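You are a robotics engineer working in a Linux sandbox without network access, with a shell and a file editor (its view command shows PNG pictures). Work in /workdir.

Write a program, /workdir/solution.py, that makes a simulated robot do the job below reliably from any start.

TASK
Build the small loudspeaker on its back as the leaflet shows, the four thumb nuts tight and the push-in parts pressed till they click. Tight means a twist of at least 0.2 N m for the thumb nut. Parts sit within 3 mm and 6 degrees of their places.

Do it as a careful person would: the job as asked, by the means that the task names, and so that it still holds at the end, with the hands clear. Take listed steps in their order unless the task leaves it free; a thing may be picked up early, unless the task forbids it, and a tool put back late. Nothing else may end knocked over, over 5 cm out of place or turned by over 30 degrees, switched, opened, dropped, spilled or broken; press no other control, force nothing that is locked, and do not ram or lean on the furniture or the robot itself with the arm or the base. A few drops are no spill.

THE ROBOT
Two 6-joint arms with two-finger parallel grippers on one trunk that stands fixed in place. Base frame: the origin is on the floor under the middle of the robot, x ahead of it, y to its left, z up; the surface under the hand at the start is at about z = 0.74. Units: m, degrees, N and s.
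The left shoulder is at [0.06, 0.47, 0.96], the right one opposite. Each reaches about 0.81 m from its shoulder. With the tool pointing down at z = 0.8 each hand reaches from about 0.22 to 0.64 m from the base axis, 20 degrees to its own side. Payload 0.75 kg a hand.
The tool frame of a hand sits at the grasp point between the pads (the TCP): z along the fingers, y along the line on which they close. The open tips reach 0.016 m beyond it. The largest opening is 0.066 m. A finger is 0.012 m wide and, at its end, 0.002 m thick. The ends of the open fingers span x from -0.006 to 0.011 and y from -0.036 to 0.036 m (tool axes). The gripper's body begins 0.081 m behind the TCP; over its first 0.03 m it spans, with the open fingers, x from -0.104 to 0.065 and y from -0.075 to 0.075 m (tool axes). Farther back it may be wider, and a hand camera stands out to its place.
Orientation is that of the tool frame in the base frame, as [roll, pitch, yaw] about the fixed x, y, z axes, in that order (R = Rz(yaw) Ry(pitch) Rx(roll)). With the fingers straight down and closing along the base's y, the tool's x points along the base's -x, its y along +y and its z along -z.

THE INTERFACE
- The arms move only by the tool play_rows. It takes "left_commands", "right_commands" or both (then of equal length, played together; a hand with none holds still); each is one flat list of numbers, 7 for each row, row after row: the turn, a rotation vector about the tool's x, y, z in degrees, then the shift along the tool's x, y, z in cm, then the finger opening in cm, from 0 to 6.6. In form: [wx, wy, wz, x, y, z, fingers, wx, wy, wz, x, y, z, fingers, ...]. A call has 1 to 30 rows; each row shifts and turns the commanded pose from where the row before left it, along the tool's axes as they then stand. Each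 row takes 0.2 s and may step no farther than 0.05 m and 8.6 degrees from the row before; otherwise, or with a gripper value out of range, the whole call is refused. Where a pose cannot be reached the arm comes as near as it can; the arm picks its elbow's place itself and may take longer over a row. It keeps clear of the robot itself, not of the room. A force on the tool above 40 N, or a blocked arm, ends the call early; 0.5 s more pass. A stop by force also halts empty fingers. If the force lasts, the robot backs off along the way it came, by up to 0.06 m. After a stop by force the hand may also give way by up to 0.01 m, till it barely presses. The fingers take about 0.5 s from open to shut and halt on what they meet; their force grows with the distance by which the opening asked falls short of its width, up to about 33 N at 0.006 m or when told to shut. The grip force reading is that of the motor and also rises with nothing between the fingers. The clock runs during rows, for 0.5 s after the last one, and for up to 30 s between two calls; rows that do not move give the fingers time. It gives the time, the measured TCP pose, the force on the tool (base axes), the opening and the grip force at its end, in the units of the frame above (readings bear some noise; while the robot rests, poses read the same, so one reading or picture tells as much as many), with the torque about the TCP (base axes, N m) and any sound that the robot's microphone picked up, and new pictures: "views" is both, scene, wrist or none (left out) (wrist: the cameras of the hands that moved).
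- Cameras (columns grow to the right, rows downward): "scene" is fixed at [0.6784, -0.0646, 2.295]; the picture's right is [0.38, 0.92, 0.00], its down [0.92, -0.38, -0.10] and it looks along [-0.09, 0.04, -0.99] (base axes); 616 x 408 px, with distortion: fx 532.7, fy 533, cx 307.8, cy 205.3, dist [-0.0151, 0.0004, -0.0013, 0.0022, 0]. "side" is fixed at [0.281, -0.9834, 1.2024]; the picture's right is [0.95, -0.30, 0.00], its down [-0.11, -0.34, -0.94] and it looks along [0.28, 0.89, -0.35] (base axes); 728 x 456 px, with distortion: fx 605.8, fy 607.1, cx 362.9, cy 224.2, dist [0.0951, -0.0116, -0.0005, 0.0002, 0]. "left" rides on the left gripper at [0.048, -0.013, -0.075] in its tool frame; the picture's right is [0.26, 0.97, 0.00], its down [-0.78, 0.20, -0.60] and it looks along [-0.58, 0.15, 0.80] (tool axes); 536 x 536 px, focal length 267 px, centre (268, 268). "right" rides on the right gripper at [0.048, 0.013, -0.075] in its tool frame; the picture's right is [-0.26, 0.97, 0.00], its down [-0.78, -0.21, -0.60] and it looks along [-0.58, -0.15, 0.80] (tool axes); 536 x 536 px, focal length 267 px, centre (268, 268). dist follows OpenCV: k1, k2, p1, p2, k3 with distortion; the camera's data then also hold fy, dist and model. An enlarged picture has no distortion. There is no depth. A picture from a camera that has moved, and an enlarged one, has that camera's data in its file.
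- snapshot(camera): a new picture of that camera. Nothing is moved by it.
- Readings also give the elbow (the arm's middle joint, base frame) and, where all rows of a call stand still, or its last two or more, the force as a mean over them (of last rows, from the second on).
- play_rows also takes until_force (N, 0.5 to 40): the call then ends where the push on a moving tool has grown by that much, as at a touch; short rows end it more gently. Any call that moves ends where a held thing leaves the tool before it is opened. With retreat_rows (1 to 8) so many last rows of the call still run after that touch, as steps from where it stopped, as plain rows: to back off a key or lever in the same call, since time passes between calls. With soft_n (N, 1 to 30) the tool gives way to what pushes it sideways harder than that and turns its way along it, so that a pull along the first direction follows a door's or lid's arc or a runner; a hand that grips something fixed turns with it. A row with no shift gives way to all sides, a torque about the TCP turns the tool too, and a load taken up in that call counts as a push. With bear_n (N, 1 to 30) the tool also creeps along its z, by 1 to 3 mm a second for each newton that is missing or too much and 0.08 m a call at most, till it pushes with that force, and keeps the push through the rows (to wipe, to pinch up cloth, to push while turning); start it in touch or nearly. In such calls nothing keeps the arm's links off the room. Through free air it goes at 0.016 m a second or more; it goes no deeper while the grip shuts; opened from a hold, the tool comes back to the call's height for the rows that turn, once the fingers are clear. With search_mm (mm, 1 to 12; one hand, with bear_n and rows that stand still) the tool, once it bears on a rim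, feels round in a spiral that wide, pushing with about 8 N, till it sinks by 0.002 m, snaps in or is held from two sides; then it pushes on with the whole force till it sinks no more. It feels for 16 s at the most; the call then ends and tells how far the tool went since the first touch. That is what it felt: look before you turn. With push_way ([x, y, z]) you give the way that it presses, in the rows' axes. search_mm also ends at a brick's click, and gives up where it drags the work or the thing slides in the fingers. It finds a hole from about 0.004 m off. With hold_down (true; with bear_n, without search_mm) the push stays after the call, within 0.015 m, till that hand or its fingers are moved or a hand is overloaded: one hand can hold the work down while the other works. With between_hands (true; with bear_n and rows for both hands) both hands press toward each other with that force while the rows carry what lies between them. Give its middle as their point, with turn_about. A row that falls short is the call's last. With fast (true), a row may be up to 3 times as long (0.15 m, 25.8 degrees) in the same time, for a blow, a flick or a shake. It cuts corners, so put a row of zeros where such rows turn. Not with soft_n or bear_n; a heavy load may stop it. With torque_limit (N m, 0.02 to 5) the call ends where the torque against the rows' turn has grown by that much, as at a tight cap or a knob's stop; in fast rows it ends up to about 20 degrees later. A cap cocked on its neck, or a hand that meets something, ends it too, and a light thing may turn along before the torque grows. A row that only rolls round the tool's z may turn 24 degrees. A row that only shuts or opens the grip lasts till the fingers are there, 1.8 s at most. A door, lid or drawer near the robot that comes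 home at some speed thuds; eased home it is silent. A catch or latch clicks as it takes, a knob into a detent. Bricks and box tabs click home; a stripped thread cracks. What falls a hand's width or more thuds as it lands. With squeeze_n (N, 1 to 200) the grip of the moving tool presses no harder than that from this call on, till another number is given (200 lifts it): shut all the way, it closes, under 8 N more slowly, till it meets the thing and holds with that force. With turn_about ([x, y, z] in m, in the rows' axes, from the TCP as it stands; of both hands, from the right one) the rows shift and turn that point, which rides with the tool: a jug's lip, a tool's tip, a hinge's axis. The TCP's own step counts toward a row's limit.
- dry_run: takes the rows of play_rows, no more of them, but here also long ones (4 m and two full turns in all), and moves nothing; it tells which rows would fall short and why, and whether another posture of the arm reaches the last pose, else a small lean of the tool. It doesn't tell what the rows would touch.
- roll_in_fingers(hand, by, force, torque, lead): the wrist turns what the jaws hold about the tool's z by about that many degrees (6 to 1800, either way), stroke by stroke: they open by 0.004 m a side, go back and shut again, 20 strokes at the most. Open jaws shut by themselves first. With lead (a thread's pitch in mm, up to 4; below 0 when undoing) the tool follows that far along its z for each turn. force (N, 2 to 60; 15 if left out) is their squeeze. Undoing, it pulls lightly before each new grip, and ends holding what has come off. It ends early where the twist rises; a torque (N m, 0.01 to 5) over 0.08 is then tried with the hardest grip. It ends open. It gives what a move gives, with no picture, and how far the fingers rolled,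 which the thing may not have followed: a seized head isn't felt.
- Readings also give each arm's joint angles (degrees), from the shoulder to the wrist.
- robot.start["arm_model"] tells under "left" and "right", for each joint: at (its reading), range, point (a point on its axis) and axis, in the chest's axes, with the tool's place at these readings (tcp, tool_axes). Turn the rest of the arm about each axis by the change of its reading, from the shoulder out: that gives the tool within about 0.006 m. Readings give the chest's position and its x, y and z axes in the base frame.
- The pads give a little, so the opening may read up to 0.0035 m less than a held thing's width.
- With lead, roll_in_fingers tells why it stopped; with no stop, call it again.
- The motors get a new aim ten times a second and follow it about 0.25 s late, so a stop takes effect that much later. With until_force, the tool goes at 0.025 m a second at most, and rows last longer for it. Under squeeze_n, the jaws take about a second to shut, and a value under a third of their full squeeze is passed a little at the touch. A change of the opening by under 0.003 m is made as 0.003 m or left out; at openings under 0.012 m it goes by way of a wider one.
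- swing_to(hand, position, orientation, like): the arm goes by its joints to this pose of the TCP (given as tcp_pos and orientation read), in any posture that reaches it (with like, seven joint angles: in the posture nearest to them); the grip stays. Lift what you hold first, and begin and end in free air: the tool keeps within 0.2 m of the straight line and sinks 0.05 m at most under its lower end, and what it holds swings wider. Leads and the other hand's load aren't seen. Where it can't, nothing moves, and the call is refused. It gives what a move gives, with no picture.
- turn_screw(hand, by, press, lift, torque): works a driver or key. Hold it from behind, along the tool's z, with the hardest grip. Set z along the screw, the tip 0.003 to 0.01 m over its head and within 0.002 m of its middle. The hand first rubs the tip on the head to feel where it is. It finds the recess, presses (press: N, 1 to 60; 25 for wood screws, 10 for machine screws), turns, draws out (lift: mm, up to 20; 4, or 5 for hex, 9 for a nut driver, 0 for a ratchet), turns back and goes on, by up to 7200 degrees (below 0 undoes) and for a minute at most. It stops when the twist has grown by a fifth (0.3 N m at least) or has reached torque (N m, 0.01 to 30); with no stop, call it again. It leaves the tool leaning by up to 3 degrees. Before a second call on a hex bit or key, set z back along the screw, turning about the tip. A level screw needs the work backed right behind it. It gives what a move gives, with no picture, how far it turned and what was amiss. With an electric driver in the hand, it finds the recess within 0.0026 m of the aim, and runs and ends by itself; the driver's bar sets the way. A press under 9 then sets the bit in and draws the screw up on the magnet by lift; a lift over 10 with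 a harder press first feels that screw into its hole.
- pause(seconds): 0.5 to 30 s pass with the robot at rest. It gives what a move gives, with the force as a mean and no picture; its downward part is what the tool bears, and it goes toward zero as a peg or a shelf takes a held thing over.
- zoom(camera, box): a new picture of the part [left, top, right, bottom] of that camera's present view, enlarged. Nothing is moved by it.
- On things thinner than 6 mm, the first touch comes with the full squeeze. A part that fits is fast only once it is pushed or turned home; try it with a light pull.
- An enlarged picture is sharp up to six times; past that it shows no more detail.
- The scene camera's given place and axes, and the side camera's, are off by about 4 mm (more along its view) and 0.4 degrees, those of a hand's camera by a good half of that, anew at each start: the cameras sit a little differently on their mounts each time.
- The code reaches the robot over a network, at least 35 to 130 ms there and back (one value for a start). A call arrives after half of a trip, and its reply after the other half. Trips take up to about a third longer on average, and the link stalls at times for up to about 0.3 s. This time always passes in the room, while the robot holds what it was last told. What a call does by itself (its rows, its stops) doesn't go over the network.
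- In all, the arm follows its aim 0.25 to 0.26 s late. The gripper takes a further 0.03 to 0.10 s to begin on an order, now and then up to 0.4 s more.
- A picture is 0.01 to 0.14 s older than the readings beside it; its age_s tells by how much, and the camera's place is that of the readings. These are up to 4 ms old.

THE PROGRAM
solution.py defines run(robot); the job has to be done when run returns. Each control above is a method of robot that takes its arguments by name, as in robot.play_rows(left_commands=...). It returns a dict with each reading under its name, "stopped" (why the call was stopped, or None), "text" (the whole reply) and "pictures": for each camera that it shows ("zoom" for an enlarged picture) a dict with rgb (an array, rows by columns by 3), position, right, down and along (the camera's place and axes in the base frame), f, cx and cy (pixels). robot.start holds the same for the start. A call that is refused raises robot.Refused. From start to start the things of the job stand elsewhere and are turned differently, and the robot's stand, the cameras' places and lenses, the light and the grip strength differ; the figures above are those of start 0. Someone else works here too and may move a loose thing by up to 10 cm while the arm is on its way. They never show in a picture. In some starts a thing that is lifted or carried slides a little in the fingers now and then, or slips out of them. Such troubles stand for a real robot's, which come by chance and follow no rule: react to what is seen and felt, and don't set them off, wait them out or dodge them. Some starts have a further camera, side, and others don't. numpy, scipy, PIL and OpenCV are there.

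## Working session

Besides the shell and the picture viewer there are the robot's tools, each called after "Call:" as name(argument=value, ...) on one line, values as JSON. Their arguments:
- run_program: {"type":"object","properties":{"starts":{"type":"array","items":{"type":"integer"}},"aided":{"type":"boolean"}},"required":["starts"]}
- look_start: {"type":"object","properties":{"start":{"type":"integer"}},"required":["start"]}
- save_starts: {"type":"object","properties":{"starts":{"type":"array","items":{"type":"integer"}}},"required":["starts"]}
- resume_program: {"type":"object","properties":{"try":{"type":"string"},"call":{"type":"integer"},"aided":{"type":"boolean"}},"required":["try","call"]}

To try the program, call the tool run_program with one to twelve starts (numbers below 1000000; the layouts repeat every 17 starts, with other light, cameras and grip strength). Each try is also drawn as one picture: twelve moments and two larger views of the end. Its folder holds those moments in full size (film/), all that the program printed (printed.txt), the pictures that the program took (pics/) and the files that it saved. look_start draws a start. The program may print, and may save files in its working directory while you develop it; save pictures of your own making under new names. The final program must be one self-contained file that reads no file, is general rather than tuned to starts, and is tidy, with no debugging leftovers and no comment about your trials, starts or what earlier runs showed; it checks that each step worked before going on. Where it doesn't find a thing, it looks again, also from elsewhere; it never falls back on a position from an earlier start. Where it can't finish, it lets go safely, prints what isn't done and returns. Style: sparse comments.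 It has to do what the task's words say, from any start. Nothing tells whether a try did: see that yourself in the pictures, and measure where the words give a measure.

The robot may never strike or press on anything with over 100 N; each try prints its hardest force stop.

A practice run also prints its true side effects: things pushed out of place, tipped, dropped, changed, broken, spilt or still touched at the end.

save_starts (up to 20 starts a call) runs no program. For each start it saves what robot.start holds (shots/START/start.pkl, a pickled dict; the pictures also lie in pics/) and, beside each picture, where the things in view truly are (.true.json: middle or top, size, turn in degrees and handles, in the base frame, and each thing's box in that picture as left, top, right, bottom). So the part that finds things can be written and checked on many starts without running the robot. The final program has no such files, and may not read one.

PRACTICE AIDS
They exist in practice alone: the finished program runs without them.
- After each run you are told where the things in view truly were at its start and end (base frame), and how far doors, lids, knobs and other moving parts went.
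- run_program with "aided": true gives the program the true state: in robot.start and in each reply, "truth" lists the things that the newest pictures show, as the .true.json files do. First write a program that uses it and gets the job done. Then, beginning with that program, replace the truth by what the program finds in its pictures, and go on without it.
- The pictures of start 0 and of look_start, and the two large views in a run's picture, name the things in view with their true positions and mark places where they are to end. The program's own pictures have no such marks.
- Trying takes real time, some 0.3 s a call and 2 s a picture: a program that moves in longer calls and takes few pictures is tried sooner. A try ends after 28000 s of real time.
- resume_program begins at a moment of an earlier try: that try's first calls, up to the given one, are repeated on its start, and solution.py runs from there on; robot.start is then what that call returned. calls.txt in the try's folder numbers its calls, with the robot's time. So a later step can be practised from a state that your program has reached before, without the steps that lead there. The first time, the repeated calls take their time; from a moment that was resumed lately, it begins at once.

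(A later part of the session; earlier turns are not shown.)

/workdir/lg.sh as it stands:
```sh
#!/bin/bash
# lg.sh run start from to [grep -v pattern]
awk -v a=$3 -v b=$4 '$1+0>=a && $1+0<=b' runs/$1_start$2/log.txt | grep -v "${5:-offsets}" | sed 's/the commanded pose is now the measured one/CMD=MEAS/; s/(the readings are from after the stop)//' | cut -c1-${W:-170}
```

```bash
cd /workdir && W=180 ./lg.sh 034 117 464 530 "offsets\|cand\|found"
```

```text
464 fit 147 nut q 0.94 n 78 [-1.8 0.7 -0.1] [-0.2 0.2 0.0]
465 call r 813.1 [ 489.8 -413.1  756.5] 46.2 [1.0, 0.1, 4.7] -0.1 -65.7 stops so far: 1, the hardest at 40 N
465 descend miss [0.2 0.1 -2.1] [0.1 0.5 -0.2] lead [-0.1 -0.3  0.3 -0.1 -0.4 -0.2]
466 call r 815.3 [ 489.6 -413.2  759.2] 46.2 [2.4, 1.2, 5.1] -0.05 -65.9 stops so far: 1, the hardest at 40 N
466 descend miss [-0.0 -0.0 0.5] [0.3 -0.2 -0.1] lead [-0.  -0.2  0.1 -0.4 -0.3  0.1]
467 call r 816.7 [ 489.1 -414.2  757.9] 24.1 [0.2, -0.6, 6.4] 0.03 -65.6 stops so far: 1, the hardest at 40 N
467 GRIP nut gap 24.1 width 26.0
468 call r 817.9 [ 489.2 -414.3  790.1] 24.1 [0.7, 0.2, -7.7] -0.03 -65.6 stops so far: 1, the hardest at 40 N
468 rise [0.1 0.1 -0.8] [0.0 -0.1 -0.0]
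469 fit 148 nut q 0.99 n 91 [0.3 0.5 -0.3] [-1.2 0.4 -0.0]
469 hold nut [ 1.3 -0.1 18. ] [-0.021 -0.003 -1.   ]
470 call r 819.0 [ 488.7 -414.5  803. ] 24.1 [-0.3, 0.2, -6.5] 0.0 -65.6 stops so far: 1, the hardest at 40 N
470 rise [-0.5 -0.1 -0.3] [-0.0 0.1 0.0]
471 call r 821.1 [194.3 -64.4 873.1] 24.1 [1.4, 0.5, -6.6] 0.02 -151.9 stops so far: 1, the hardest at 40 N
472 fit 149 nut q 0.78 n 59 [-0.0 -0.4 -0.0] [-0.5 1.0 -0.0]
472 hold nut [ 1.5  0.2 17.8] [ 0.019  0.005 -1.   ]
472 fit 150 baffle q 0.82 n 104 [-0.2 0.4 -0.2] [-0.0 0.1 -0.0]
472 MISS nut [-0.1 -7.9 19.7] [-3.8 2.8 -0.6]
472 TRUTH nut [0.2, -0.073, 0.862] -158.0 2 [0.854, 0.87]
473 call r 823.2 [193.4 -58.  853.9] 24.1 [0.0, 2.3, 4.0] -0.09 -150.3 stops so far: 1, the hardest at 40 N
473 descend miss [0.5 -0.5 -0.2] [0.0 -0.3 -0.1] lead [-0.  -0.1 -0.1 -0.1 -0.1 -0.3]
474 fit 151 nut q 0.82 n 68 [-0.2 -0.3 -0.2] [-0.7 1.3 0.0]
474 hold nut [ 1.4  0.1 17.9] [ 0.025  0.006 -1.   ]
474 fit 152 baffle q 0.77 n 119 [0.2 0.2 0.0] [0.0 0.1 -0.1]
474 MISS nut [0.3 -0.7 -0.5] [-0.2 -0.0 -0.0]
474 TRUTH nut [0.2, -0.067, 0.842] -157.0 3 [0.834, 0.85]
475 call r 825.7 [193.3 -57.8 854. ] 24.1 [-0.3, 1.3, 3.9] -0.04 -150.5 stops so far: 1, the hardest at 40 N
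475 descend miss [0.2 -0.5 -0.4] [-0.1 0.1 -0.0] lead [-0.  -0.1 -0.  -0.1 -0.1 -0.2]
476 fit 153 nut q 0.82 n 68 [-0.2 -0.3 -0.2] [-0.8 1.3 -0.0]
476 hold nut [ 1.4  0.1 17.9] [ 0.027  0.005 -1.   ]
476 fit 154 baffle q 0.76 n 117 [0.2 0.0 -0.1] [0.0 0.1 -0.1]
476 MISS nut [0.1 -0.4 -0.4] [-0.2 0.1 -0.0]
476 TRUTH nut [0.2, -0.067, 0.842] -157.0 3 [0.834, 0.85]
477 call r 827.1 [194.  -57.5 848.6] 24.1 [0.6, -0.6, 12.8] -0.03 -150.5 stops so far: 1, the hardest at 40 N
477 FED nut 6.21
478 call r 830.6 [195.4 -57.9 846.7] 24.1 [1.6, 1.9, 11.2] -0.04 155.9 stops so far: 1, the hardest at 40 N
479 call r 831.4 [195.4 -58.1 846.8] 24.1 [-3.8, -7.8, -4.2] -0.01 156.2 stops so far: 1, the hardest at 40 N
480 fit 155 nut q 1.0 n 85 [-0.1 -0.0 -0.0] [1.0 0.3 0.0]
480 hold nut [ 1.8 -0.  17.7] [-0.018  0.001 -1.   ]
480 fit 156 baffle q 0.72 n 74 [-0.2 -0.6 0.3] [-0.0 -0.1 -0.0]
480 fit 157 baffle q 0.74 n 75 [-1.0 -0.5 0.3] [-0.1 -0.1 0.7]
480 MISS nut [1.2 0.7 4.4] [1.0 -1.6 53.3]
480 TRUTH nut [0.201, -0.066, 0.836] -104.0 0 [0.829, 0.843]
481 call r 835.8 [194.7 -55.9 851.6] 40.3 [-3.3, -9.5, -0.1] -0.03 -156.1 stops so far: 1, the hardest at 40 N
481 err [-0.349 -1.014 -3.073] bias [0. 0. 0.]
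482 call r 840.4 [195.1 -55.9 851.4] 24.4 [0.3, -3.7, 1.7] 0.01 156.4 stops so far: 1, the hardest at 40 N
482 STROKE 314 313.423 False -0.01 24.4
483 call r 844.4 [195.  -55.7 850.2] 40.3 [-1.4, -3.5, 2.6] -0.01 -156.3 stops so far: 1, the hardest at 40 N
483 err [-0.652 -1.211 -2.369] bias [-0.175 -0.507 -1.229]
484 call r 848.7 [195.1 -55.7 849.4] 24.4 [1.4, 1.3, 4.7] 0.06 156.0 stops so far: 1, the hardest at 40 N
484 STROKE 627.423 313.081 False -0.06 24.4
485 call r 852.7 [194.8 -55.2 849.1] 40.3 [-0.3, 2.1, 2.2] -0.03 -156.4 stops so far: 1, the hardest at 40 N
485 err [-0.467 -1.713 -1.947] bias [-0.501 -1.113 -2.177]
486 call r 855.3 [195.4 -56.5 848.5] 24.4 [0.1, 0.3, 3.4] 0.08 -30.1 right hand out of reach, approached as far as the arm can: row 7 (row 7: the arm would meet the robot's body; s
486 STROKE 940.504 126.914 False -0.08 24.4
487 call r 861.9 [195.1 -56.3 848.1] 40.3 [0.1, -1.8, 1.6] -0.04 17.4 stops so far: 1, the hardest at 40 N
487 err [-0.755 -0.605 -1.251] bias [-0.734 -1.969 -2.956]
488 call r 865.0 [194.5 -56.  847.8] 24.4 [-0.2, 2.3, 4.3] 0.11 108.4 right hand out of reach, approached as far as the arm can: row 6 (row 6: the arm would meet the robot's body; 
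488 STROKE 1067.419 265.606 False -0.11 24.4
489 call r 869.6 [194.4 -57.1 846.1] 39.6 [-0.1, -0.9, 1.7] -0.13 -174.3 right hand out of reach, approached as far as the arm can: row 19 (row 19: joint 6 at its end (1 is at the 
489 err [-0.086  0.211  0.158] bias [-1.111 -2.272 -3.456]
490 call r 872.2 [194.  -56.9 845.8] 24.4 [0.2, 0.7, 3.0] 0.0 -56.3 right hand out of reach, approached as far as the arm can: row 7 (row 7: the arm would meet the robot's body; sh
490 STROKE 1333.024 100.74 False -0.0 24.4
491 call r 877.8 [194.  -57.  845.9] 40.3 [0.2, -3.0, 2.1] -0.05 -8.5 stops so far: 1, the hardest at 40 N
491 err [0.276 0.131 0.131] bias [-1.154 -2.166 -3.393]
492 call r 881.6 [194.5 -58.  845.5] 24.4 [-1.5, -7.5, 0.0] 0.11 175.2 right hand out of reach, approached as far as the arm can: row 10 (row 10: joint 6 at its end (1 is at the sh
492 STROKE 1433.765 332.163 False -0.11 24.4
493 call r 882.7 [194.8 -57.6 845.6] 40.3 [-0.9, -5.3, 0.4] 0.04 175.3 right hand out of reach, approached as far as the arm can: row 2 (row 2: joint 6 at its end (1 is at the shou
493 err [-0.37   0.645 -0.357] bias [-1.016 -2.101 -3.34 ]
494 call r 884.6 [195.  -57.4 845.6] 24.4 [-2.1, -0.5, 2.2] -0.01 175.0 right hand out of reach, approached as far as the arm can: row 2 (row 2: joint 6 at its end (1 is at the sho
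494 STROKE 1765.928 331.979 False 0.01 24.4
495 call r 886.0 [197.4 -58.3 845.5] 40.3 [-2.4, -3.4, -0.1] 0.06 175.2 right hand out of reach, approached as far as the arm can: row 2 (row 2: joint 6 at its end (1 is at the sho
495 err [-2.749  1.228 -1.031] bias [-1.201 -1.778 -3.483]
496 call r 887.2 [198.1 -58.6 845.5] 40.3 [0.5, 1.6, 0.7] -0.01 163.0 right hand out of reach, approached as far as the arm can: row 3 (row 3: the arm would meet the robot's body; 
496 err [-3.397  1.503 -1.04 ] bias [-2.576 -1.164 -3.896]
497 TROUBLE row 24 steps farther than a row can; nothing moved ['                     ~~~~~~~~~~~~~~~~~~~~^^^^^^^^^^^^^^^^^^^^^^^^^^^^^^^^^^^^^^^^^^^^^^', '  File "solution.py", li
498 call r 888.2 [198.3 -58.8 845.4] 52.5 [-0.2, 2.7, 2.3] -0.05 163.0 stops so far: 1, the hardest at 40 N
499 call r 892.4 [189.3 -58.2 880.2] 52.5 [0.3, -0.6, -7.5] -0.04 40.0 stops so far: 1, the hardest at 40 N
499 rise [-9.1 0.7 2.4] [3.1 2.9 123.8]
500 call r 893.8 [  60.  -168.4  982.6] 52.5 [1.2, 11.0, 0.6] -0.06 2.3 stops so far: 1, the hardest at 40 N
508 fit 158 baffle q 0.95 n 307 [-0.6 -2.5 0.9] [0.1 0.2 0.2]
509 call r 902.0 [185.4 -82.6 906. ] 52.5 [-3.5, -9.2, 0.3] -0.03 1.9 stops so far: 1, the hardest at 40 N
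510 fit 159 baffle q 0.95 n 301 [-0.4 -1.6 0.0] [0.0 -0.1 0.1]
510 fit 160 nut q 0.96 n 55 [0.8 0.7 0.8] [-0.6 -0.1 -0.0]
510 fit 161 nut q 0.95 n 55 [0.4 -0.0 -4.0] [-1.4 0.4 -0.0]
510 AT SEAT nut 0.964 [0.8 0.7 1.8] [-0.6 -0.1 -0.0]
511 call r 903.3 [186.4 -81.7 906. ] 40.3 [-3.1, -9.0, 0.2] -0.03 1.9 stops so far: 1, the hardest at 40 N
512 call r 904.2 [193.  -63.6 893.9] 40.3 [-3.9, -10.3, 0.3] -0.07 0.6 stops so far: 1, the hardest at 40 N
513 call r 906.0 [194.2 -57.5 878.9] 40.3 [0.3, 2.6, 4.9] -0.01 -0.1 stops so far: 1, the hardest at 40 N
513 descend miss [-1.2 0.4 1.0] [-0.0 0.2 0.1] lead [-0.1 -0.1  0.1 -0.3 -0.4 -0.1]
514 fit 162 baffle q 0.95 n 334 [-1.0 -1.2 0.2] [0.1 -0.0 0.2]
515 call r 908.1 [195.7 -58.4 853.4] 40.3 [-0.4, 1.9, 4.7] -0.11 -0.2 right hand out of reach, approached as far as the arm can: row 7 (row 7: the arm would meet the robot's body; 
515 descend miss [1.0 -0.6 5.3] [-0.2 -0.2 0.2] lead [-0.1  0.3  0.4 -0.  -1.2 -0.1]
516 call r 909.9 [195.4 -56.6 852.4] 40.3 [1.6, 5.8, 1.5] 0.0 -69.6 stops so far: 1, the hardest at 40 N
516 err [-1.542 -1.945 -7.954] bias [0. 0. 0.]
517 call r 911.5 [193.9 -57.4 850. ] 40.3 [0.8, 3.9, 1.2] 0.07 -11.2 stops so far: 1, the hardest at 40 N
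517 err [-0.046 -1.162 -5.559] bias [-0.771 -0.972 -3.182]
518 call r 912.9 [193.8 -58.8 848.1] 40.3 [0.5, 1.7, 1.4] 0.0 -46.3 right hand out of reach, approached as far as the arm can: row 4 (row 4: the arm would meet the robot's body; sh
518 err [ 0.059  0.244 -3.658] bias [-0.794 -1.553 -5.405]
519 call r 914.0 [194.3 -58.8 848. ] 24.1 [2.2, 3.1, 5.2] 0.03 -46.4 right hand out of reach, approached as far as the arm can: row 2 (row 2: the arm would meet the robot's body; s
519 STROKE 2097.906 23.606 False -0.03 24.1
520 call r 918.4 [194.4 -58.7 847.6] 40.0 [-0.5, -3.0, 0.3] -0.21 -174.3 right hand out of reach, approached as far as the arm can: row 18 (row 18: joint 6 at its end (1 is at the 
520 err [-0.576  0.172 -3.18 ] bias [-0.765 -1.431 -6.868]
521 call r 924.4 [194.3 -58.5 847.2] 24.1 [1.5, -1.5, 2.9] 0.04 -60.3 right hand out of reach, approached as far as the arm can: row 26 (row 26: the arm would meet the robot's body
521 STROKE 2121.513 9.711 False -0.04 24.1
522 call r 928.6 [192.7 -57.6 847. ] 40.3 [1.1, 1.6, 3.3] -0.16 -174.3 right hand out of reach, approached as far as the arm can: row 17 (row 17: joint 6 at its end (1 is at the sh
522 err [ 0.953 -0.852 -2.546] bias [-1.052 -1.345 -8.14 ]
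523 call r 934.8 [193.2 -58.  846.1] 25.9 [0.3, 0.7, 4.8] 0.12 -55.6 right hand out of reach, approached as far as the arm can: row 27 (row 27: the arm would meet the robot's body;
523 STROKE 2131.224 14.409 False -0.12 25.9
524 call r 938.4 [193.2 -58.3 845. ] 40.0 [1.0, -0.2, 0.4] -0.01 -144.8 stops so far: 2, the hardest at 40 N stopped in row 15 (right hand): the arm was blocked (arm near the robot
524 err [ 0.452 -0.138 -0.595] bias [-0.576 -1.771 -9.159]
525 call r 941.8 [193.1 -57.8 844.9] 25.9 [1.3, 1.7, 1.5] 0.0 -64.8 right hand out of reach, approached as far as the arm can: row 13 (row 13: the arm would meet the robot's body; 
525 STROKE 2145.633 5.106 False -0.0 25.9
526 call r 945.6 [190.5 -58.3 847.3] 40.0 [-3.9, -10.3, 0.5] -0.03 -169.8 right hand out of reach, approached as far as the arm can: row 15 (row 15: the arm would meet the robot's 
526 err [ 3.183 -0.179 -3.034] bias [-0.35  -1.84  -9.397]
527 call r 946.7 [190.9 -57.7 847.6] 40.0 [-0.9, -4.4, 2.4] -0.15 -174.3 right hand out of reach, approached as far as the arm can: row 3 (row 3: joint 6 at its end (1 is at the sh
527 err [ 2.746 -0.756 -3.311] bias [  1.241  -1.93  -10.61 ]
528 call r 947.7 [190.9 -57.6 847.5] 40.0 [-1.0, -4.4, 2.1] -0.14 -174.3 right hand out of reach, approached as far as the arm can: row 2 (row 2: joint 6 at its end (1 is at the sh
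528 err [ 2.744 -0.855 -3.211] bias [  2.614  -2.308 -11.935]
529 call r 953.5 [191.3 -56.6 847. ] 24.1 [-2.0, -3.4, 0.4] 0.07 -66.8 right hand out of reach, approached as far as the arm can: row 25 (row 25: the arm would meet the robot's bod
529 STROKE 2150.74 3.21 False -0.07 24.1
530 call r 957.3 [189.6 -56.6 846.7] 40.0 [-2.9, -8.1, 0.5] 0.01 -165.3 right hand out of reach, approached as far as the arm can: row 15 (row 15: the arm would meet the robot's bo
530 err [ 4.01  -1.862 -2.422] bias [  3.986  -2.736 -12.   ]
```

```bash
cd /workdir && W=190 ./lg.sh 034 108 326 396 "offsets\|cand\|rise" | sed 's/stops so far.*//' | cut -c1-170
```

```text
326 call r 511.9 [351.5 -84.8 840.4] 40.5 [8.6, 12.2, -0.4] 0.0 -155.9
326 err [ 1.354 -0.617  7.532] bias [0. 0. 0.]
327 call r 513.5 [352.5 -87.1 841.3] 40.5 [-1.1, -1.6, -5.2] 0.04 -97.6
327 err [0.388 3.147 6.598] bias [ 0.677 -0.308  3.013]
328 call r 515.1 [352.9 -86.2 844.2] 40.5 [-0.7, -0.2, -4.1] 0.03 -156.4
328 err [-0.049  0.787  3.72 ] bias [0.871 1.265 5.652]
329 call r 520.5 [354.8 -84.9 846.6] 0.0 [7.2, 8.7, -1.4] -0.03 156.6
329 STROKE 314 313.681 False 0.03 0.0
329 TROUBLE the fingers lost the nut ['Traceback (most recent call last):', '  File "solution.py", line 1950, in persist', '    return step(*args)', '  File "solution.py"
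330 call r 521.4 [354.9 -85.  846.7] 12.0 [3.3, 2.6, -3.2] 0.03 156.8
331 call r 522.6 [354.8 -84.9 881. ] 12.0 [-1.1, -1.3, -5.8] -0.02 156.8
332 call r 523.6 [355.1 -84.7 887.6] 12.0 [-0.1, -0.8, -6.5] 0.0 156.8
333 call r 526.4 [  60.1 -175.6  982.6] 12.0 [0.2, 10.5, 0.0] 0.01 -1.1
342 fit 117 baffle q 0.08 n 462 [0.1 0.2 0.0] [-0.0 0.0 -0.0]
342 fit 118 baffle q 0.29 n 393 [-2.4 -11.7 0.1] [0.0 -0.0 -6.4]
342 fit 119 baffle q 0.86 n 426 [-7.0 -37.5 0.6] [-0.1 0.0 -6.6]
342 found woofer [0.516 0.187 0.74 ] [-0.001  0.     1.   ] 1.36
342 found vent [0.526 0.414 0.753] [0.564 0.821 0.087] 1.38
342 found vent [0.618 0.35  0.753] [-0.408 -0.909  0.087] 1.37
342 found tweeter [0.618 0.499 0.74 ] [-0. -0.  1.] 1.29
342 found nut [ 0.646 -0.158  0.74 ] [ 0. -0.  1.] 1.33
342 found nut [ 0.636 -0.352  0.74 ] [ 0. -0.  1.] 1.3
342 found knob [ 0.558 -0.179  0.74 ] [-0.  0.  1.] 1.31
342 found nut [0.231 0.103 0.753] [-0.983  0.186  0.   ] 0.87
342 INSTALL nut right [ 0.636 -0.352  0.74 ]
343 call r 540.6 [  59.2 -177.5  982. ] 46.0 [0.0, 4.2, 3.0] -0.02 -1.1
344 call r 543.0 [ 630.7 -350.1  814.3] 46.0 [-21.2, -4.2, 1.2] -0.01 -109.0
345 call r 545.0 [ 635.3 -350.5  795.4] 46.0 [4.8, 1.5, 3.2] -0.04 -109.6
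345 descend miss [-0.9 -1.2 -2.6] [0.1 0.5 0.0] lead [-0.1 -0.8  0.5 -0.1 -0.7 -0.1]
346 fit 120 nut q 0.99 n 71 [-2.2 1.0 -0.3] [-0.2 -0.1 0.0]
347 call r 547.3 [ 633.  -348.   756.6] 46.0 [-6.0, -0.9, 3.6] 0.0 -108.9
347 descend miss [-0.9 0.3 -1.2] [-0.1 0.1 -0.1] lead [-0.1 -0.8  0.3 -0.  -0.6 -0.2]
348 call r 548.9 [ 633.9 -348.5  756.4] 24.4 [-6.1, -0.9, 4.3] 0.0 -108.9
348 GRIP nut gap 24.4 width 26.0
349 call r 550.3 [ 634.5 -348.8  791.6] 24.4 [-1.3, -0.5, -6.6] 0.02 -108.8
350 fit 121 nut q 0.98 n 88 [0.2 0.1 0.5] [-1.0 -0.6 -0.0]
350 hold nut [ 2.8 -0.3 16.7] [-0.016  0.002 -1.   ]
351 call r 552.2 [ 331.2 -132.3  876.4] 24.4 [7.8, 10.3, -1.7] 0.02 -152.0
352 fit 122 nut q 0.78 n 88 [-0.1 0.1 0.3] [0.3 -1.3 0.0]
352 hold nut [ 2.7 -0.2 16.9] [-0.019 -0.002 -1.   ]
352 fit 123 baffle q 0.96 n 147 [-0.3 0.1 0.0] [-0.0 -0.0 0.0]
352 MISS nut [-0.4 -4.3 23.8] [-2.1 1.3 -0.3]
352 TRUTH nut [0.334, -0.133, 0.867] 177.0 4 [0.859, 0.875]
353 call r 554.4 [ 332.  -127.4  859.1] 24.4 [-0.6, 0.5, 12.0] -0.02 -152.4
353 descend miss [0.7 1.3 6.5] [0.6 -0.5 0.1] lead [-0.1  0.   0.3 -0.1 -0.7 -0.1]
354 fit 124 nut q 0.86 n 90 [-0.2 0.1 0.2] [0.2 -1.1 -0.0]
354 hold nut [ 2.6 -0.2 16.9] [-0.015 -0.003 -1.   ]
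354 fit 125 baffle q 0.98 n 168 [0.5 -0.0 0.2] [0.0 0.0 0.0]
354 MISS nut [0.2 1.5 6.4] [0.5 -0.3 0.1]
354 TRUTH nut [0.335, -0.128, 0.836] -168.0 0 [0.829, 0.843]
355 call r 556.9 [ 332.1 -129.   858.7] 24.4 [-0.6, -0.7, 22.9] -0.08 -152.4
355 descend miss [0.2 -0.2 6.0] [0.2 -0.2 0.0] lead [-0.1  0.5  0.4 -0.  -1.1 -0.1]
356 fit 126 nut q 0.89 n 90 [-0.0 0.1 0.3] [0.2 -1.3 -0.0]
356 hold nut [ 2.8 -0.1 16.8] [-0.019 -0.004 -1.   ]
356 fit 127 baffle q 0.99 n 145 [0.5 0.1 -0.1] [0.0 0.0 -0.1]
356 MISS nut [0.3 -0.2 6.3] [0.1 -0.4 0.1]
356 TRUTH nut [0.335, -0.128, 0.836] -168.0 0 [0.829, 0.843]
357 call r 558.6 [ 337.2 -126.6  858.8] 24.4 [-0.5, 0.0, 37.5] -0.05 -152.4
357 FED nut 18.467
358 call r 560.3 [ 339.9 -130.3  859.2] 24.4 [1.0, 2.4, 4.9] 0.0 -92.0 
359 call r 561.1 [ 340.1 -129.9  859.6] 24.4 [-2.0, -2.2, -5.3] -0.01 -92.1 
360 fit 128 nut q 0.89 n 91 [0.0 0.1 0.4] [-1.0 -0.8 -0.0]
360 hold nut [ 2.7 -0.2 16.8] [-0.018 -0.002 -1.   ]
360 fit 129 baffle q 0.97 n 117 [0.2 0.2 0.1] [-0.0 -0.0 -0.0]
360 MISS nut [8.7 -3.6 18.9] [1.1 -1.5 -60.1]
360 TRUTH nut [0.335, -0.128, 0.836] 168.0 0 [0.829, 0.843]
361 call r 562.8 [ 341.9 -130.2  859.9] 24.4 [5.4, 6.2, -3.9] 0.03 -164.7 
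361 AGAIN
362 call r 564.0 [ 344.1 -127.7  897.6] 24.4 [0.3, -2.0, -6.5] 0.02 -164.8 
363 call r 565.0 [ 330.8 -132.1  887.7] 24.4 [-7.3, -9.4, -1.5] 0.05 -152.4 
364 fit 130 nut q 0.7 n 90 [-0.2 0.0 0.2] [0.4 -1.3 0.0]
364 fit 131 nut q 0.75 n 92 [1.0 0.4 1.5] [1.0 -3.3 0.0]
364 hold nut [ 2.6 -0.1 16.9] [-0.02   0.001 -1.   ]
364 fit 132 baffle q 0.94 n 197 [0.1 0.0 0.1] [-0.0 0.0 0.0]
364 MISS nut [-1.2 -3.7 35.0] [-0.3 0.4 0.0]
364 TRUTH nut [0.334, -0.132, 0.879] 178.0 2 [0.871, 0.886]
365 call r 567.2 [ 332.7 -126.9  858.8] 24.4 [-2.2, -0.1, 25.0] -0.08 -152.0 
365 descend miss [0.8 1.7 6.0] [0.5 -0.3 -0.1] lead [-0.2  1.1  0.7 -0.1 -1.4 -0.2]
366 fit 133 nut q 0.87 n 90 [-0.1 0.0 0.3] [0.2 -1.3 -0.0]
366 hold nut [ 2.6 -0.1 16.8] [-0.018 -0.003 -1.   ]
366 fit 134 baffle q 0.99 n 168 [0.4 0.3 0.2] [0.0 0.0 0.0]
366 MISS nut [0.5 1.5 6.2] [0.2 -0.3 -0.2]
366 TRUTH nut [0.335, -0.128, 0.836] 176.0 0 [0.829, 0.843]
367 call r 569.6 [ 332.4 -126.7  858.8] 24.4 [-3.7, -0.9, 33.7] -0.08 -152.3 
367 descend miss [0.1 1.7 6.2] [0.6 -0.3 -0.1] lead [-0.2  1.6  0.8 -0.2 -1.5 -0.3]
368 fit 135 nut q 0.82 n 90 [-0.2 0.0 0.3] [0.2 -1.1 -0.0]
368 hold nut [ 2.6 -0.2 16.9] [-0.015 -0.002 -1.   ]
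368 fit 136 baffle q 0.96 n 171 [0.5 0.2 0.1] [0.0 0.0 -0.0]
368 MISS nut [-0.1 1.9 6.2] [0.6 -0.1 -0.0]
368 TRUTH nut [0.335, -0.128, 0.836] -173.0 0 [0.829, 0.843]
369 call r 572.2 [ 330.7 -129.   859. ] 24.4 [-3.9, -3.8, -0.3] 0.02 -152.6 
369 TROUBLE the right arm was stopped ['  File "solution.py", line 1748, in align', '    arm.descend(self.cabinet.pose @ hover @ inv(arm.hold), learning=1 / (1 + 0.5 * k)
370 call r 573.4 [ 332.2 -127.1  901.4] 24.4 [-0.6, -0.8, -6.1] -0.02 -152.5 
371 call r 575.2 [ 629.3 -348.4  807.2] 24.4 [-22.8, -4.9, -0.1] -0.02 -109.4 
372 fit 137 nut q 0.96 n 90 [0.3 -0.2 0.6] [-1.1 -0.7 0.0]
372 hold nut [ 3.1 -0.2 16.5] [-0.019  0.002 -1.   ]
373 call r 577.4 [ 630.2 -349.8  756.3] 24.4 [5.1, 2.7, 18.0] -0.05 -109.8 
373 descend miss [-3.7 -1.1 -11.6] [-0.3 0.8 0.1] lead [-0.2  1.   0.2 -0.1 -1.  -0.2]
374 call r 579.2 [ 629.6 -350.1  756.8] 45.3 [11.8, 2.0, 4.1] 0.0 -109.7 
375 call r 580.6 [ 631.  -349.7  784.1] 46.2 [0.2, -0.4, -6.4] 0.02 -109.6 
376 call r 581.6 [ 633.4 -349.2  796.1] 46.2 [17.3, 2.7, -3.9] 0.01 -109.6 
377 call r 583.9 [  60.2 -177.2  982.8] 46.2 [1.3, 9.4, 2.6] -0.02 -1.6 
386 fit 138 baffle q 0.91 n 465 [-0.4 0.0 0.6] [-0.1 -0.0 0.0]
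386 found woofer [0.516 0.187 0.74 ] [-0.001  0.     1.   ] 1.36
386 found vent [0.526 0.414 0.753] [0.562 0.822 0.087] 1.38
386 found vent [0.618 0.35  0.753] [-0.408 -0.909  0.087] 1.37
386 found tweeter [0.618 0.499 0.74 ] [-0. -0.  1.] 1.29
386 found nut [ 0.645 -0.158  0.74 ] [ 0. -0.  1.] 1.34
386 found nut [ 0.632 -0.353  0.74 ] [ 0. -0.  1.] 1.34
386 found knob [ 0.558 -0.179  0.74 ] [-0.  0.  1.] 1.3
386 ON WORK nut 1.0 13 [-0.115 -0.064  0.084] 1.0 False
386 ON WORK nut 0.921 38 [0.115 0.066 0.083] 1.0 True
386 ON WORK nut 0.778 39 [ 0.029 -0.051  0.084] 0.999 True
386 INSTALL nut right [ 0.234 -0.026  0.824]
387 call r 615.4 [  59.  -178.9  983.5] 46.2 [-0.4, 2.8, -0.8] 0.02 -1.5 
388 call r 617.0 [231.2 -22.7 901.4] 46.2 [-5.6, -12.6, -1.4] -0.04 -26.3 
389 call r 619.0 [234.9 -20.  870.8] 46.2 [0.7, 3.1, 4.4] -0.02 -26.6 
389 descend miss [0.8 -0.3 -11.5] [-0.7 0.3 -0.0] lead [-0.1 -0.1  0.1 -0.2 -0.5 -0.2]
390 fit 139 nut q 0.71 n 57 [1.0 -4.4 -6.9] [1.4 -0.5 0.0]
391 call r 621.1 [235.  -24.4 840.1] 46.7 [1.7, 2.8, 18.9] 0.13 -27.0 
391 descend miss [-0.0 0.2 4.6] [0.1 -0.0 0.4] lead [-0.1  0.3  0.2 -0.2 -0.8  0.2]
392 call r 623.3 [234.9 -24.4 840.1] 46.9 [-0.6, 1.2, 21.7] 0.18 -27.0 
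392 descend miss [-0.1 0.2 4.6] [0.3 -0.1 0.4] lead [-0.1  0.8  0.1 -0.2 -1.   0.6]
393 call r 625.5 [235.2 -23.8 839.7] 47.1 [-2.0, -1.4, 26.7] 0.17 -26.8 
393 descend miss [0.2 0.8 4.2] [0.0 -0.0 0.1] lead [-0.1  1.   0.5 -0.2 -1.5  0.7]
394 call r 627.5 [227.9 -19.1 839.9] 0.0 [-10.0, -9.6, 19.5] 0.03 -26.1 
394 GRIP nut gap 0.0 width 26.0
394 TROUBLE the fingers did not close on the nut ['  File "solution.py", line 1930, in install', '    arm, S = self.fetch(kind, seat)', '             ~~~~~~~~~~^^^^^^^^^^
395 call r 629.3 [228.4 -19.  840.1] 12.0 [2.2, 3.1, 1.8] -0.05 -26.0 
396 call r 630.6 [228.9 -19.3 874. ] 12.0 [-0.1, -1.0, -7.2] 0.04 -26.1 
```

View /workdir/runs/034_start108/film.png

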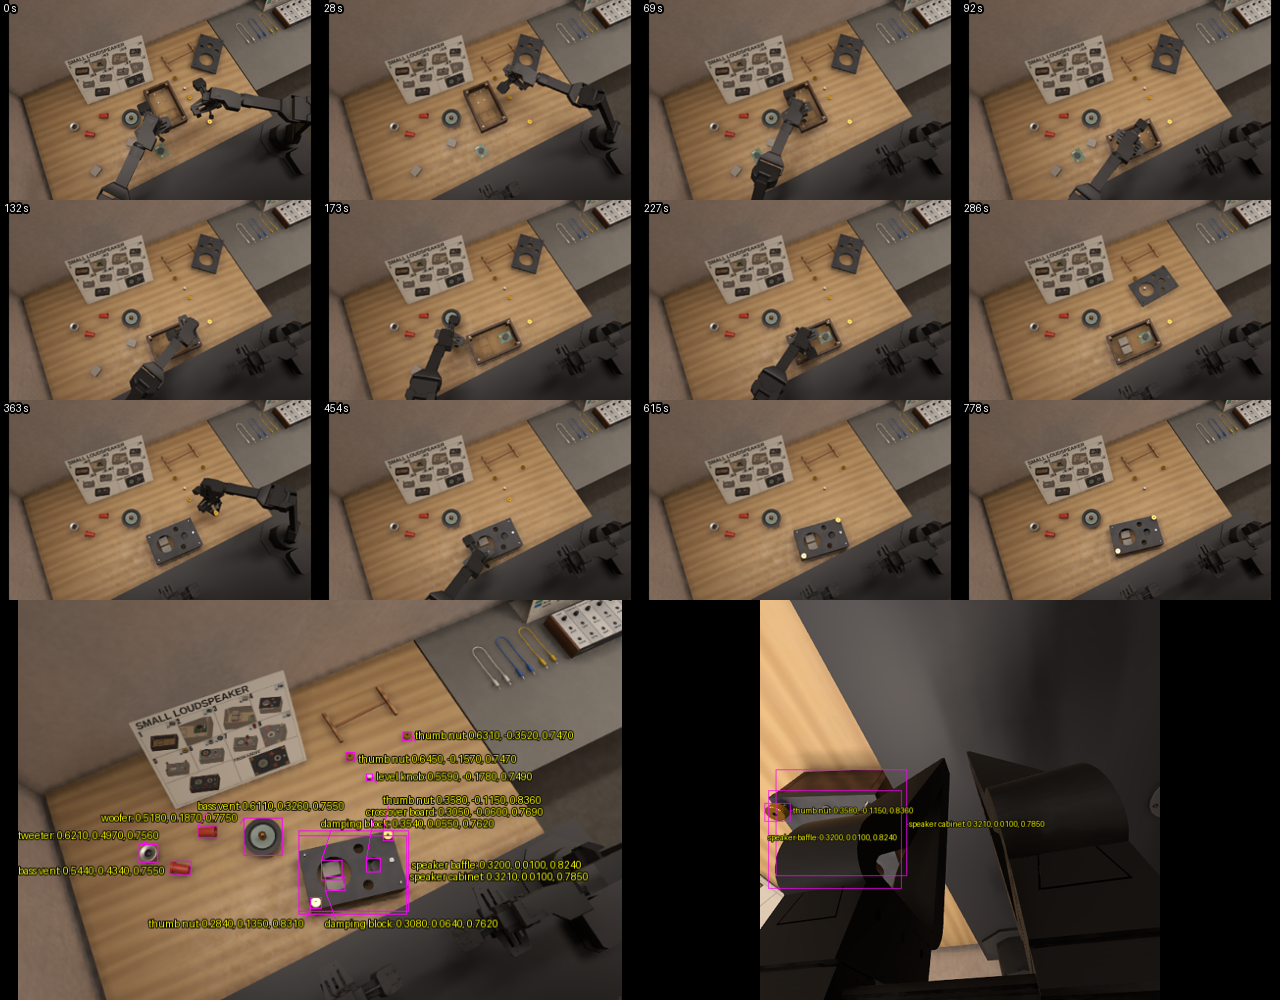

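```bash
cd /workdir && cat src/h_survey.py; grep -n "vent" runs/034_start105/log.txt | grep "cand\|found" | head -40; ls runs/034_start105
```

```text
# ---------------------------------------------------------------- finding the parts

AREA = np.array([[0.17, -0.76], [0.95, 0.72]])
# Largest first: how many there are of each part, and by which angles it may lie tipped.
STOCK = {"baffle": (1, [0]), "woofer": (1, [0]), "board": (1, [0]), "vent": (2, [85, 0]), "tweeter": (1, [0]),
         "block": (2, [0]), "nut": (4, [0]), "knob": (1, [0])}
TIPPED = {"nut": [90], "knob": [88]}
LEAST_WORTH = {"block": 1.12, "vent": 1.1, "nut": 0.85}
GLARES, SHADES = (0, (90, 110, 70), (100, 145, 190)), (0, (-85, -60, 0))


def flattened(tiles, eye, area):
    """Views from one place, joined into one that looks straight down, 1 mm to a pixel."""
    size = np.round((area[1] - area[0])[::-1] / MM).astype(int)
    centre = (area[1] - eye[:2])[::-1] / MM
    view = View({"rgb": np.zeros((*size[::-1], 3)), "f": (eye[2] - TABLE) / MM, "cx": centre[0], "cy": centre[1]},
                pose(eye, np.array([-EY, -EX, -EZ]).T))
    ground = view.on_plane(np.indices(size).T.reshape(-1, 2), TABLE)
    total, weight = np.zeros_like(view.rgb), np.full(view.rgb.shape[:2], 1e-6, np.float32)
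    for tile in tiles:
        at = np.float32(tile.project(ground)[0]).reshape(*weight.shape, 2)
        share = np.clip(np.minimum(at, tile.size - 1 - at).min(2), 0, 12)
        total += cv2.remap(tile.rgb, at, None, cv2.INTER_LINEAR) * share[..., None]
        weight += share
    view.rgb = total / weight[..., None]
    return view


def overhead_view(robot, correction):
    """The whole table, from enlarged pictures of the scene camera."""
    whole = View(robot.start["pictures"]["scene"])
    eye = whole.camera[:3, 3] + correction[:3]
    ground = np.array([(x, y, TABLE) for x in np.linspace(*AREA[:, 0], 60) for y in np.linspace(*AREA[:, 1], 110)])
    uv = whole.project(ground)[0]
    low, high = np.maximum(uv.min(0) - 4, 0).astype(int), np.minimum(uv.max(0) + 4, whole.size).astype(int)
    magnify = norm(eye - ground.mean(0)) / whole.f / (1.15 * MM)
    cuts = [np.linspace(a, b, int(np.ceil((b - a) * magnify / n)) + 1) for a, b, n in zip(low, high, whole.size)]
    tiles = []
    for (left, right), (top, bottom) in itertools.product(*(zip(c, c[1:]) for c in cuts)):
        if ((uv > (left, top)) & (uv < (right, bottom))).all(1).mean() > 0.002:
            box = np.clip([left - 4, top - 4, right + 4, bottom + 4], 0, np.tile(whole.size, 2)).astype(int)
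            picture = robot.zoom(camera="scene", box=box.tolist())["pictures"]["zoom"]
            tiles.append(View(picture, nudged(camera_pose(picture), correction)))
    return flattened(tiles, eye, AREA)


def resting(kind, tilt, height=0.0):
    """The pose of a part that rests with its middle above the origin, tipped by this angle."""
    T = pose(R=turn(EY * tilt * DEG))
    X = apply(T, CLOUDS[kind])
    return shifted(T, np.r_[-(X.min(0) + X.max(0))[:2] / 2, TABLE + height - X[:, 2].min()])


def settled(T, supports):
    """The baffle's pose where it comes down flat or leaning on the table and on these points."""
    flat = flat_pose(*T[:2, 3], TABLE, bearing(T[:3, 0]))
    half, X = CLOUDS["baffle"][:, :2].max(0), apply(inv(flat), supports)
    X = np.vstack([X[(np.abs(X[:, :2]) < half).all(1)], np.c_[CORNERS * half, np.zeros(4)]])
    a, b, c = linprog(EZ, -np.c_[X[:, :2], np.ones(len(X))], -X[:, 2], bounds=(None, None)).x
    return flat @ pose(EZ * c, turn_onto(EZ, np.array([-a, -b, 1])))


def tones(ratio):
    """Lightness and two hues of colours that are given as multiples of the table's."""
    mix = np.float32([[0.33, 0.33, 0.33], [2.2, -2.2, 0], [0.7, 0.7, -1.4]])
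    return np.log(np.clip(ratio, 0.12, None), dtype=np.float32) @ mix.T


class Survey:
    """Finds parts in a flattened view by matching their likenesses, then their edges."""

    def __init__(self, view):
        self.view = view
        small = np.log(view.rgb[::4, ::4] + 4)
        middle = small[small.shape[0] // 4:, small.shape[1] // 8:-small.shape[1] // 8]
        middle = middle[middle[..., 0] > middle[..., 2] + 0.25]
        wood = np.median(middle - middle.mean(1, keepdims=True), axis=0)
        woody = np.linalg.norm(small - small.mean(2, keepdims=True) - wood, axis=2) < 0.16
        woody = np.float32(woody & (small.mean(2) > np.median(middle.mean(1)) - 0.5))[..., None]
        ground = sum(w * cv2.GaussianBlur(np.dstack([small * woody, woody]), (0, 0), s) for s, w in ((7, 1), (35, 0.02)))
        ground = cv2.resize(np.exp(ground[..., :3] / (ground[..., 3:] + 1e-9)), tuple(view.size))
        self.tones = tones((view.rgb + 4) / ground)
        self.woody = cv2.resize(woody, tuple(view.size))
        self.maps = {cell: cv2.blur(self.tones, (cell, cell))[::cell, ::cell] for cell in (1, 2, 4)}
        self.explained = np.zeros(view.rgb.shape[:2], np.uint8)

    def pixels(self, kind, T):
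        return outline_of(self.view.project(apply(T, CLOUDS[kind]))[0])

    def match(self, kind, T, reach, count=1):
        """Slides a part's likeness by up to reach (rows, columns); gives the best (score, pose) pairs."""
        uv = self.pixels(kind, T)
        cell = 4 if np.ptp(uv, axis=0).max() > 200 else 2 if kind not in ("nut", "knob") else 1
        low, high = ((uv.min(0) - 6) // cell).astype(int), ((uv.max(0) + 6) // cell).astype(int) + 2
        grid = np.indices(high - low).T
        colour = self.view.render((grid + low).reshape(-1, 2) * cell, [(SHAPES[kind], T)])[1]
        margin = np.array(reach[::-1]) // cell
        frame = np.float32([[1, 0, margin[0] - low[0]], [0, 1, margin[1] - low[1]]])
        patch = cv2.warpAffine(self.maps[cell], frame, tuple(high - low + 2 * margin), flags=cv2.INTER_NEAREST)
        power = cv2.matchTemplate(patch ** 2, np.ones((*grid.shape[:2], 3), np.float32), cv2.TM_CCORR)
        brass, score = np.linalg.norm(colour - BRASS, axis=1, keepdims=True) < 20, 0
        for glare in (0,) if kind != "nut" else GLARES if T[2, 2] > 0.9 else SHADES:
            likeness = cv2.GaussianBlur(tones((colour + brass * glare) / WOOD).reshape(*grid.shape[:2], 3), (0, 0), 0.6)
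            own = (likeness ** 2).sum()
            cross = cv2.matchTemplate(patch, likeness, cv2.TM_CCORR)
            score = np.maximum(score, cross / np.sqrt((power + 0.1 * own) * own / 1.1))
        nearness = (self.view.camera[2, 3] - apply(T, CLOUDS[kind].mean(0))[2]) / self.view.f
        found = []
        for _ in range(count):
            _, best, _, at = cv2.minMaxLoc(score)
            du, dv = (at - margin) * cell * nearness
            found.append((best, shifted(T, (-dv, -du, 0))))
            cv2.circle(score, at, int(max(high - low) * 0.5), 0, -1)
        return found

    def plausible(self, kind, T):
        """Whether a part would lie here on bare table, clear of what has been found already."""
        body, ring = np.zeros((2, *self.explained.shape), np.uint8)
        corners = np.int32(self.pixels(kind, T))
        cv2.polylines(ring, [corners], True, 1, 50)
        cv2.fillConvexPoly(body, corners, 1)
        ring = (ring > body) & (self.explained == 0)
        return body.any() and ring.any() and self.explained[body > 0].mean() < 0.45 and self.woody[ring].mean() > 0.45

    def candidates(self, kind, rest, count):
        span = 0 if abs(rest[2, 2]) > 0.99 and not SHAPES[kind].boxes else 180 if kind == "block" else 360
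        step = 10 if kind in ("cabinet", "baffle") else 20
        (width, height), found, tried, places = self.view.size, [], [], []
        strips = self.view.on_plane([(width * k / 6, height / 2) for k in (1, 3, 5)], TABLE)
        for (x, y, _), yaw in itertools.product(strips, range(0, span + (not span), step)):
            T = flat_pose(x, y, 0, yaw * DEG) @ rest
            found += self.match(kind, T, (height // 2 - 24, width // 6 + 12), 2 * count + (2 if span else 8))
        for score, T in sorted(found, key=lambda f: -f[0]):
            place = T @ inv(rest)
            if score > 0.3 and len(places) < 2 * count + 2 and all(norm(place[:3, 3] - p) > 0.025 for p in tried):
                tried.append(place[:3, 3])
                if self.plausible(kind, T):
                    places.append(place)
        return [self.refine(kind, place, rest, span) for place in places]

    def refine(self, kind, place, rest, span):
        """The best pose near a place, with its worth; a part's two ends are told apart here."""
        results = []
        for flip in (0, 180) if span == 360 else (0,):
            score, T = max((self.match(kind, place @ flat_pose(0, 0, 0, (flip + a) * DEG) @ rest, (16, 16))[0]
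                            for a in ((-10, -5, 0, 5, 10) if span else (0,))), key=lambda f: f[0])
            cov = spread(4, 4, 4, 3, 3, 3) if kind == "baffle" else spread(3, 3, 0.3, 0.2, 0.2, 4)
            fit = self.view.fit(SHAPES[kind], T, cov, reach=8 if SHAPES[kind].boxes else 4)
            results.append((score + 0.5 * fit.quality, fit.pose))
        log("cand", kind, results[0][1][:2, 3], [np.round(r[0], 2) for r in results])  #D
        return max(results, key=lambda r: r[0])

    def explain(self, part):
        cv2.fillConvexPoly(self.explained, np.int32(self.pixels(part.kind, part.pose)), 1)

    def find(self, kind, count, tilts, height=0.0):
        found = [pair for tilt in tilts for pair in self.candidates(kind, resting(kind, tilt, height), count)]
        parts = []
        for worth, T in sorted(found, key=lambda f: -f[0]):
            if worth > LEAST_WORTH.get(kind, 1.0) and len(parts) < count and self.plausible(kind, T):
                parts.append(Part(kind, T))
                self.explain(parts[-1])
                log("found", kind, T[:3, 3], T[:3, 2], round(worth, 2))  #D
        return parts

    def find_leaning(self, lost, parts):
        """Finds the baffle near where it fell, among the parts that lay there before."""
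        supports = np.vstack([apply(p.pose, p.cloud) for p in parts if p.kind != "baffle"])
        steps, guesses = np.linspace(-0.1, 0.1, 6), []
        for x, y, yaw in itertools.product(steps, steps, range(-30, 31, 10)):
            guesses += self.match("baffle", settled(lost.pose @ flat_pose(x, y, 0, yaw * DEG), supports), (24, 24))
        others = [(p.shape, p.pose) for p in parts if p.kind == "cabinet"]
        fit = max((self.view.fit(lost.shape, T, spread(8, 8, 10, 7, 7, 5), others, reach=16)
                   for _, T in sorted(guesses, key=lambda g: -g[0])[:10]), key=lambda f: f.quality)
        log("LEANING", fit.quality, fit.pose[:3, 3], fit.pose[:3, 2])  #D
        return [Part("baffle", fit.pose)] * (fit.quality > 0.55)

    def find_on_work(self, kind, cabinet, height, parts, seat):
        """Finds a part that has fallen onto the cabinet or into it, apart from its seat."""
        shape, others, starts = SHAPES[kind], [(p.shape, p.pose) for p in parts], []
        for tilt in STOCK[kind][1] + TIPPED.get(kind, []):
            rest = resting(kind, tilt, height - TABLE)
            yaws = range(0, 360 if tilt or shape.boxes else 1, 20)
            for x, y, yaw in itertools.product(np.linspace(-0.1, 0.1, 5), (-0.05, 0, 0.05), yaws):
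                starts.append(self.view.coarse(shape, cabinet.pose @ flat_pose(x, y, 0, yaw * DEG) @ rest, others, 36))
        fits = [self.view.fit(shape, T, spread(3, 3, 3, 4, 4, 8), others) for T, _ in sorted(starts, key=lambda s: -s[1])[:15]]
        for fit in sorted(fits, key=lambda f: -f.quality):
            part = Part(kind, fit.pose)
            part.seat, middle = inv(cabinet.pose) @ fit.pose, apply(fit.pose, part.cloud.mean(0))
            free = all(norm((middle - p.place)[:2]) > 0.02 for p in parts if p.kind not in ("cabinet", "baffle"))
            log("ON WORK", kind, fit.quality, fit.count, part.seat[:3, 3], part.seat[2, 2], free)  #D
            if fit.quality > 0.74 and free and norm((part.seat[:3, 3] - seat)[:2]) > 0.008:
                return [part]
        return []

    def clutter(self):
        """Points on the table that show edges of other things."""
        smooth = cv2.GaussianBlur(self.tones[..., 0], (0, 0), 1.5)
        known = cv2.dilate(self.explained, cv2.getStructuringElement(cv2.MORPH_ELLIPSE, (41, 41)))
        _, labels, stats, _ = cv2.connectedComponentsWithStats(np.uint8((np.hypot(*np.gradient(smooth)) > 0.025) > known))
        edges = (labels > 0) & (stats[labels, cv2.CC_STAT_AREA] > 120)
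        return self.view.on_plane(np.argwhere(edges[::2, ::2])[:, ::-1] * 2, TABLE)[:, :2]
54:38 cand vent [0.709 0.522] [np.float64(1.4), np.float64(1.03)]
55:38 cand vent [0.796 0.449] [np.float64(0.96), np.float64(0.84)]
56:38 cand vent [0.705 0.596] [np.float64(0.73), np.float64(0.64)]
57:38 cand vent [0.711 0.499] [np.float64(0.68), np.float64(0.64)]
58:38 cand vent [0.781 0.463] [np.float64(0.68), np.float64(0.74)]
59:38 cand vent [0.686 0.563] [np.float64(0.76), np.float64(0.74)]
60:38 cand vent [0.702 0.549] [np.float64(0.86)]
61:38 cand vent [0.764 0.457] [np.float64(0.81)]
62:38 cand vent [0.708 0.536] [np.float64(0.88)]
63:38 cand vent [0.581 0.172] [np.float64(0.32)]
64:38 found vent [0.709 0.522 0.753] [-0.147  0.985  0.087] 1.4
116:54 cand vent [0.709 0.522] [np.float64(1.4), np.float64(1.08)]
117:54 cand vent [0.792 0.452] [np.float64(0.9), np.float64(0.89)]
118:54 cand vent [0.704 0.596] [np.float64(0.75), np.float64(0.65)]
119:54 cand vent [0.713 0.5  ] [np.float64(0.72), np.float64(0.66)]
120:54 cand vent [0.781 0.464] [np.float64(0.67), np.float64(0.69)]
121:54 cand vent [0.686 0.563] [np.float64(0.74), np.float64(0.76)]
122:54 cand vent [0.702 0.55 ] [np.float64(0.9)]
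123:54 cand vent [0.763 0.457] [np.float64(0.82)]
124:54 cand vent [0.707 0.536] [np.float64(0.89)]
125:54 cand vent [0.264 0.061] [np.float64(0.49)]
126:54 found vent [0.709 0.522 0.753] [-0.146  0.985  0.087] 1.4
1140:483 cand vent [0.709 0.523] [np.float64(1.4), np.float64(1.08)]
1141:483 cand vent [0.792 0.452] [np.float64(0.94), np.float64(0.89)]
1142:483 cand vent [0.705 0.598] [np.float64(0.71), np.float64(0.64)]
1143:483 cand vent [0.713 0.501] [np.float64(0.73), np.float64(0.66)]
1144:483 cand vent [0.783 0.465] [np.float64(0.66), np.float64(0.75)]
1145:483 cand vent [0.687 0.564] [np.float64(0.74), np.float64(0.72)]
1146:483 cand vent [0.702 0.55 ] [np.float64(0.85)]
1147:483 cand vent [0.764 0.458] [np.float64(0.82)]
1148:483 cand vent [0.707 0.536] [np.float64(0.89)]
1149:483 found vent [0.709 0.523 0.753] [-0.146  0.985  0.087] 1.4
1269:540 cand vent [0.792 0.452] [np.float64(0.91), np.float64(0.88)]
1270:540 cand vent [0.784 0.465] [np.float64(0.68), np.float64(0.74)]
1271:540 cand vent [0.756 0.458] [np.float64(0.64), np.float64(0.75)]
1272:540 cand vent [0.764 0.458] [np.float64(0.8)]
1291:552 cand vent [0.794 0.451] [np.float64(0.94), np.float64(0.89)]
1292:552 cand vent [0.782 0.465] [np.float64(0.68), np.float64(0.75)]
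1293:552 cand vent [0.76  0.454] [np.float64(0.59), np.float64(0.75)]
1294:552 cand vent [0.764 0.458] [np.float64(0.81)]
calls.txt
ck_121.pkl
ck_145.pkl
ck_167.pkl
ck_196.pkl
ck_258.pkl
ck_305.pkl
ck_364.pkl
ck_38.pkl
ck_408.pkl
ck_448.pkl
ck_472.pkl
ck_529.pkl
ck_772.pkl
ck_99.pkl
film
film.png
fits.pkl
log.txt
pics
printed.txt
solution.py
survey_11.png
survey_38.png
survey_483.png
survey_54.png
survey_540.png
survey_552.png
survey_589.png
survey_628.png
survey_667.png
survey_706.png
survey_745.png
```

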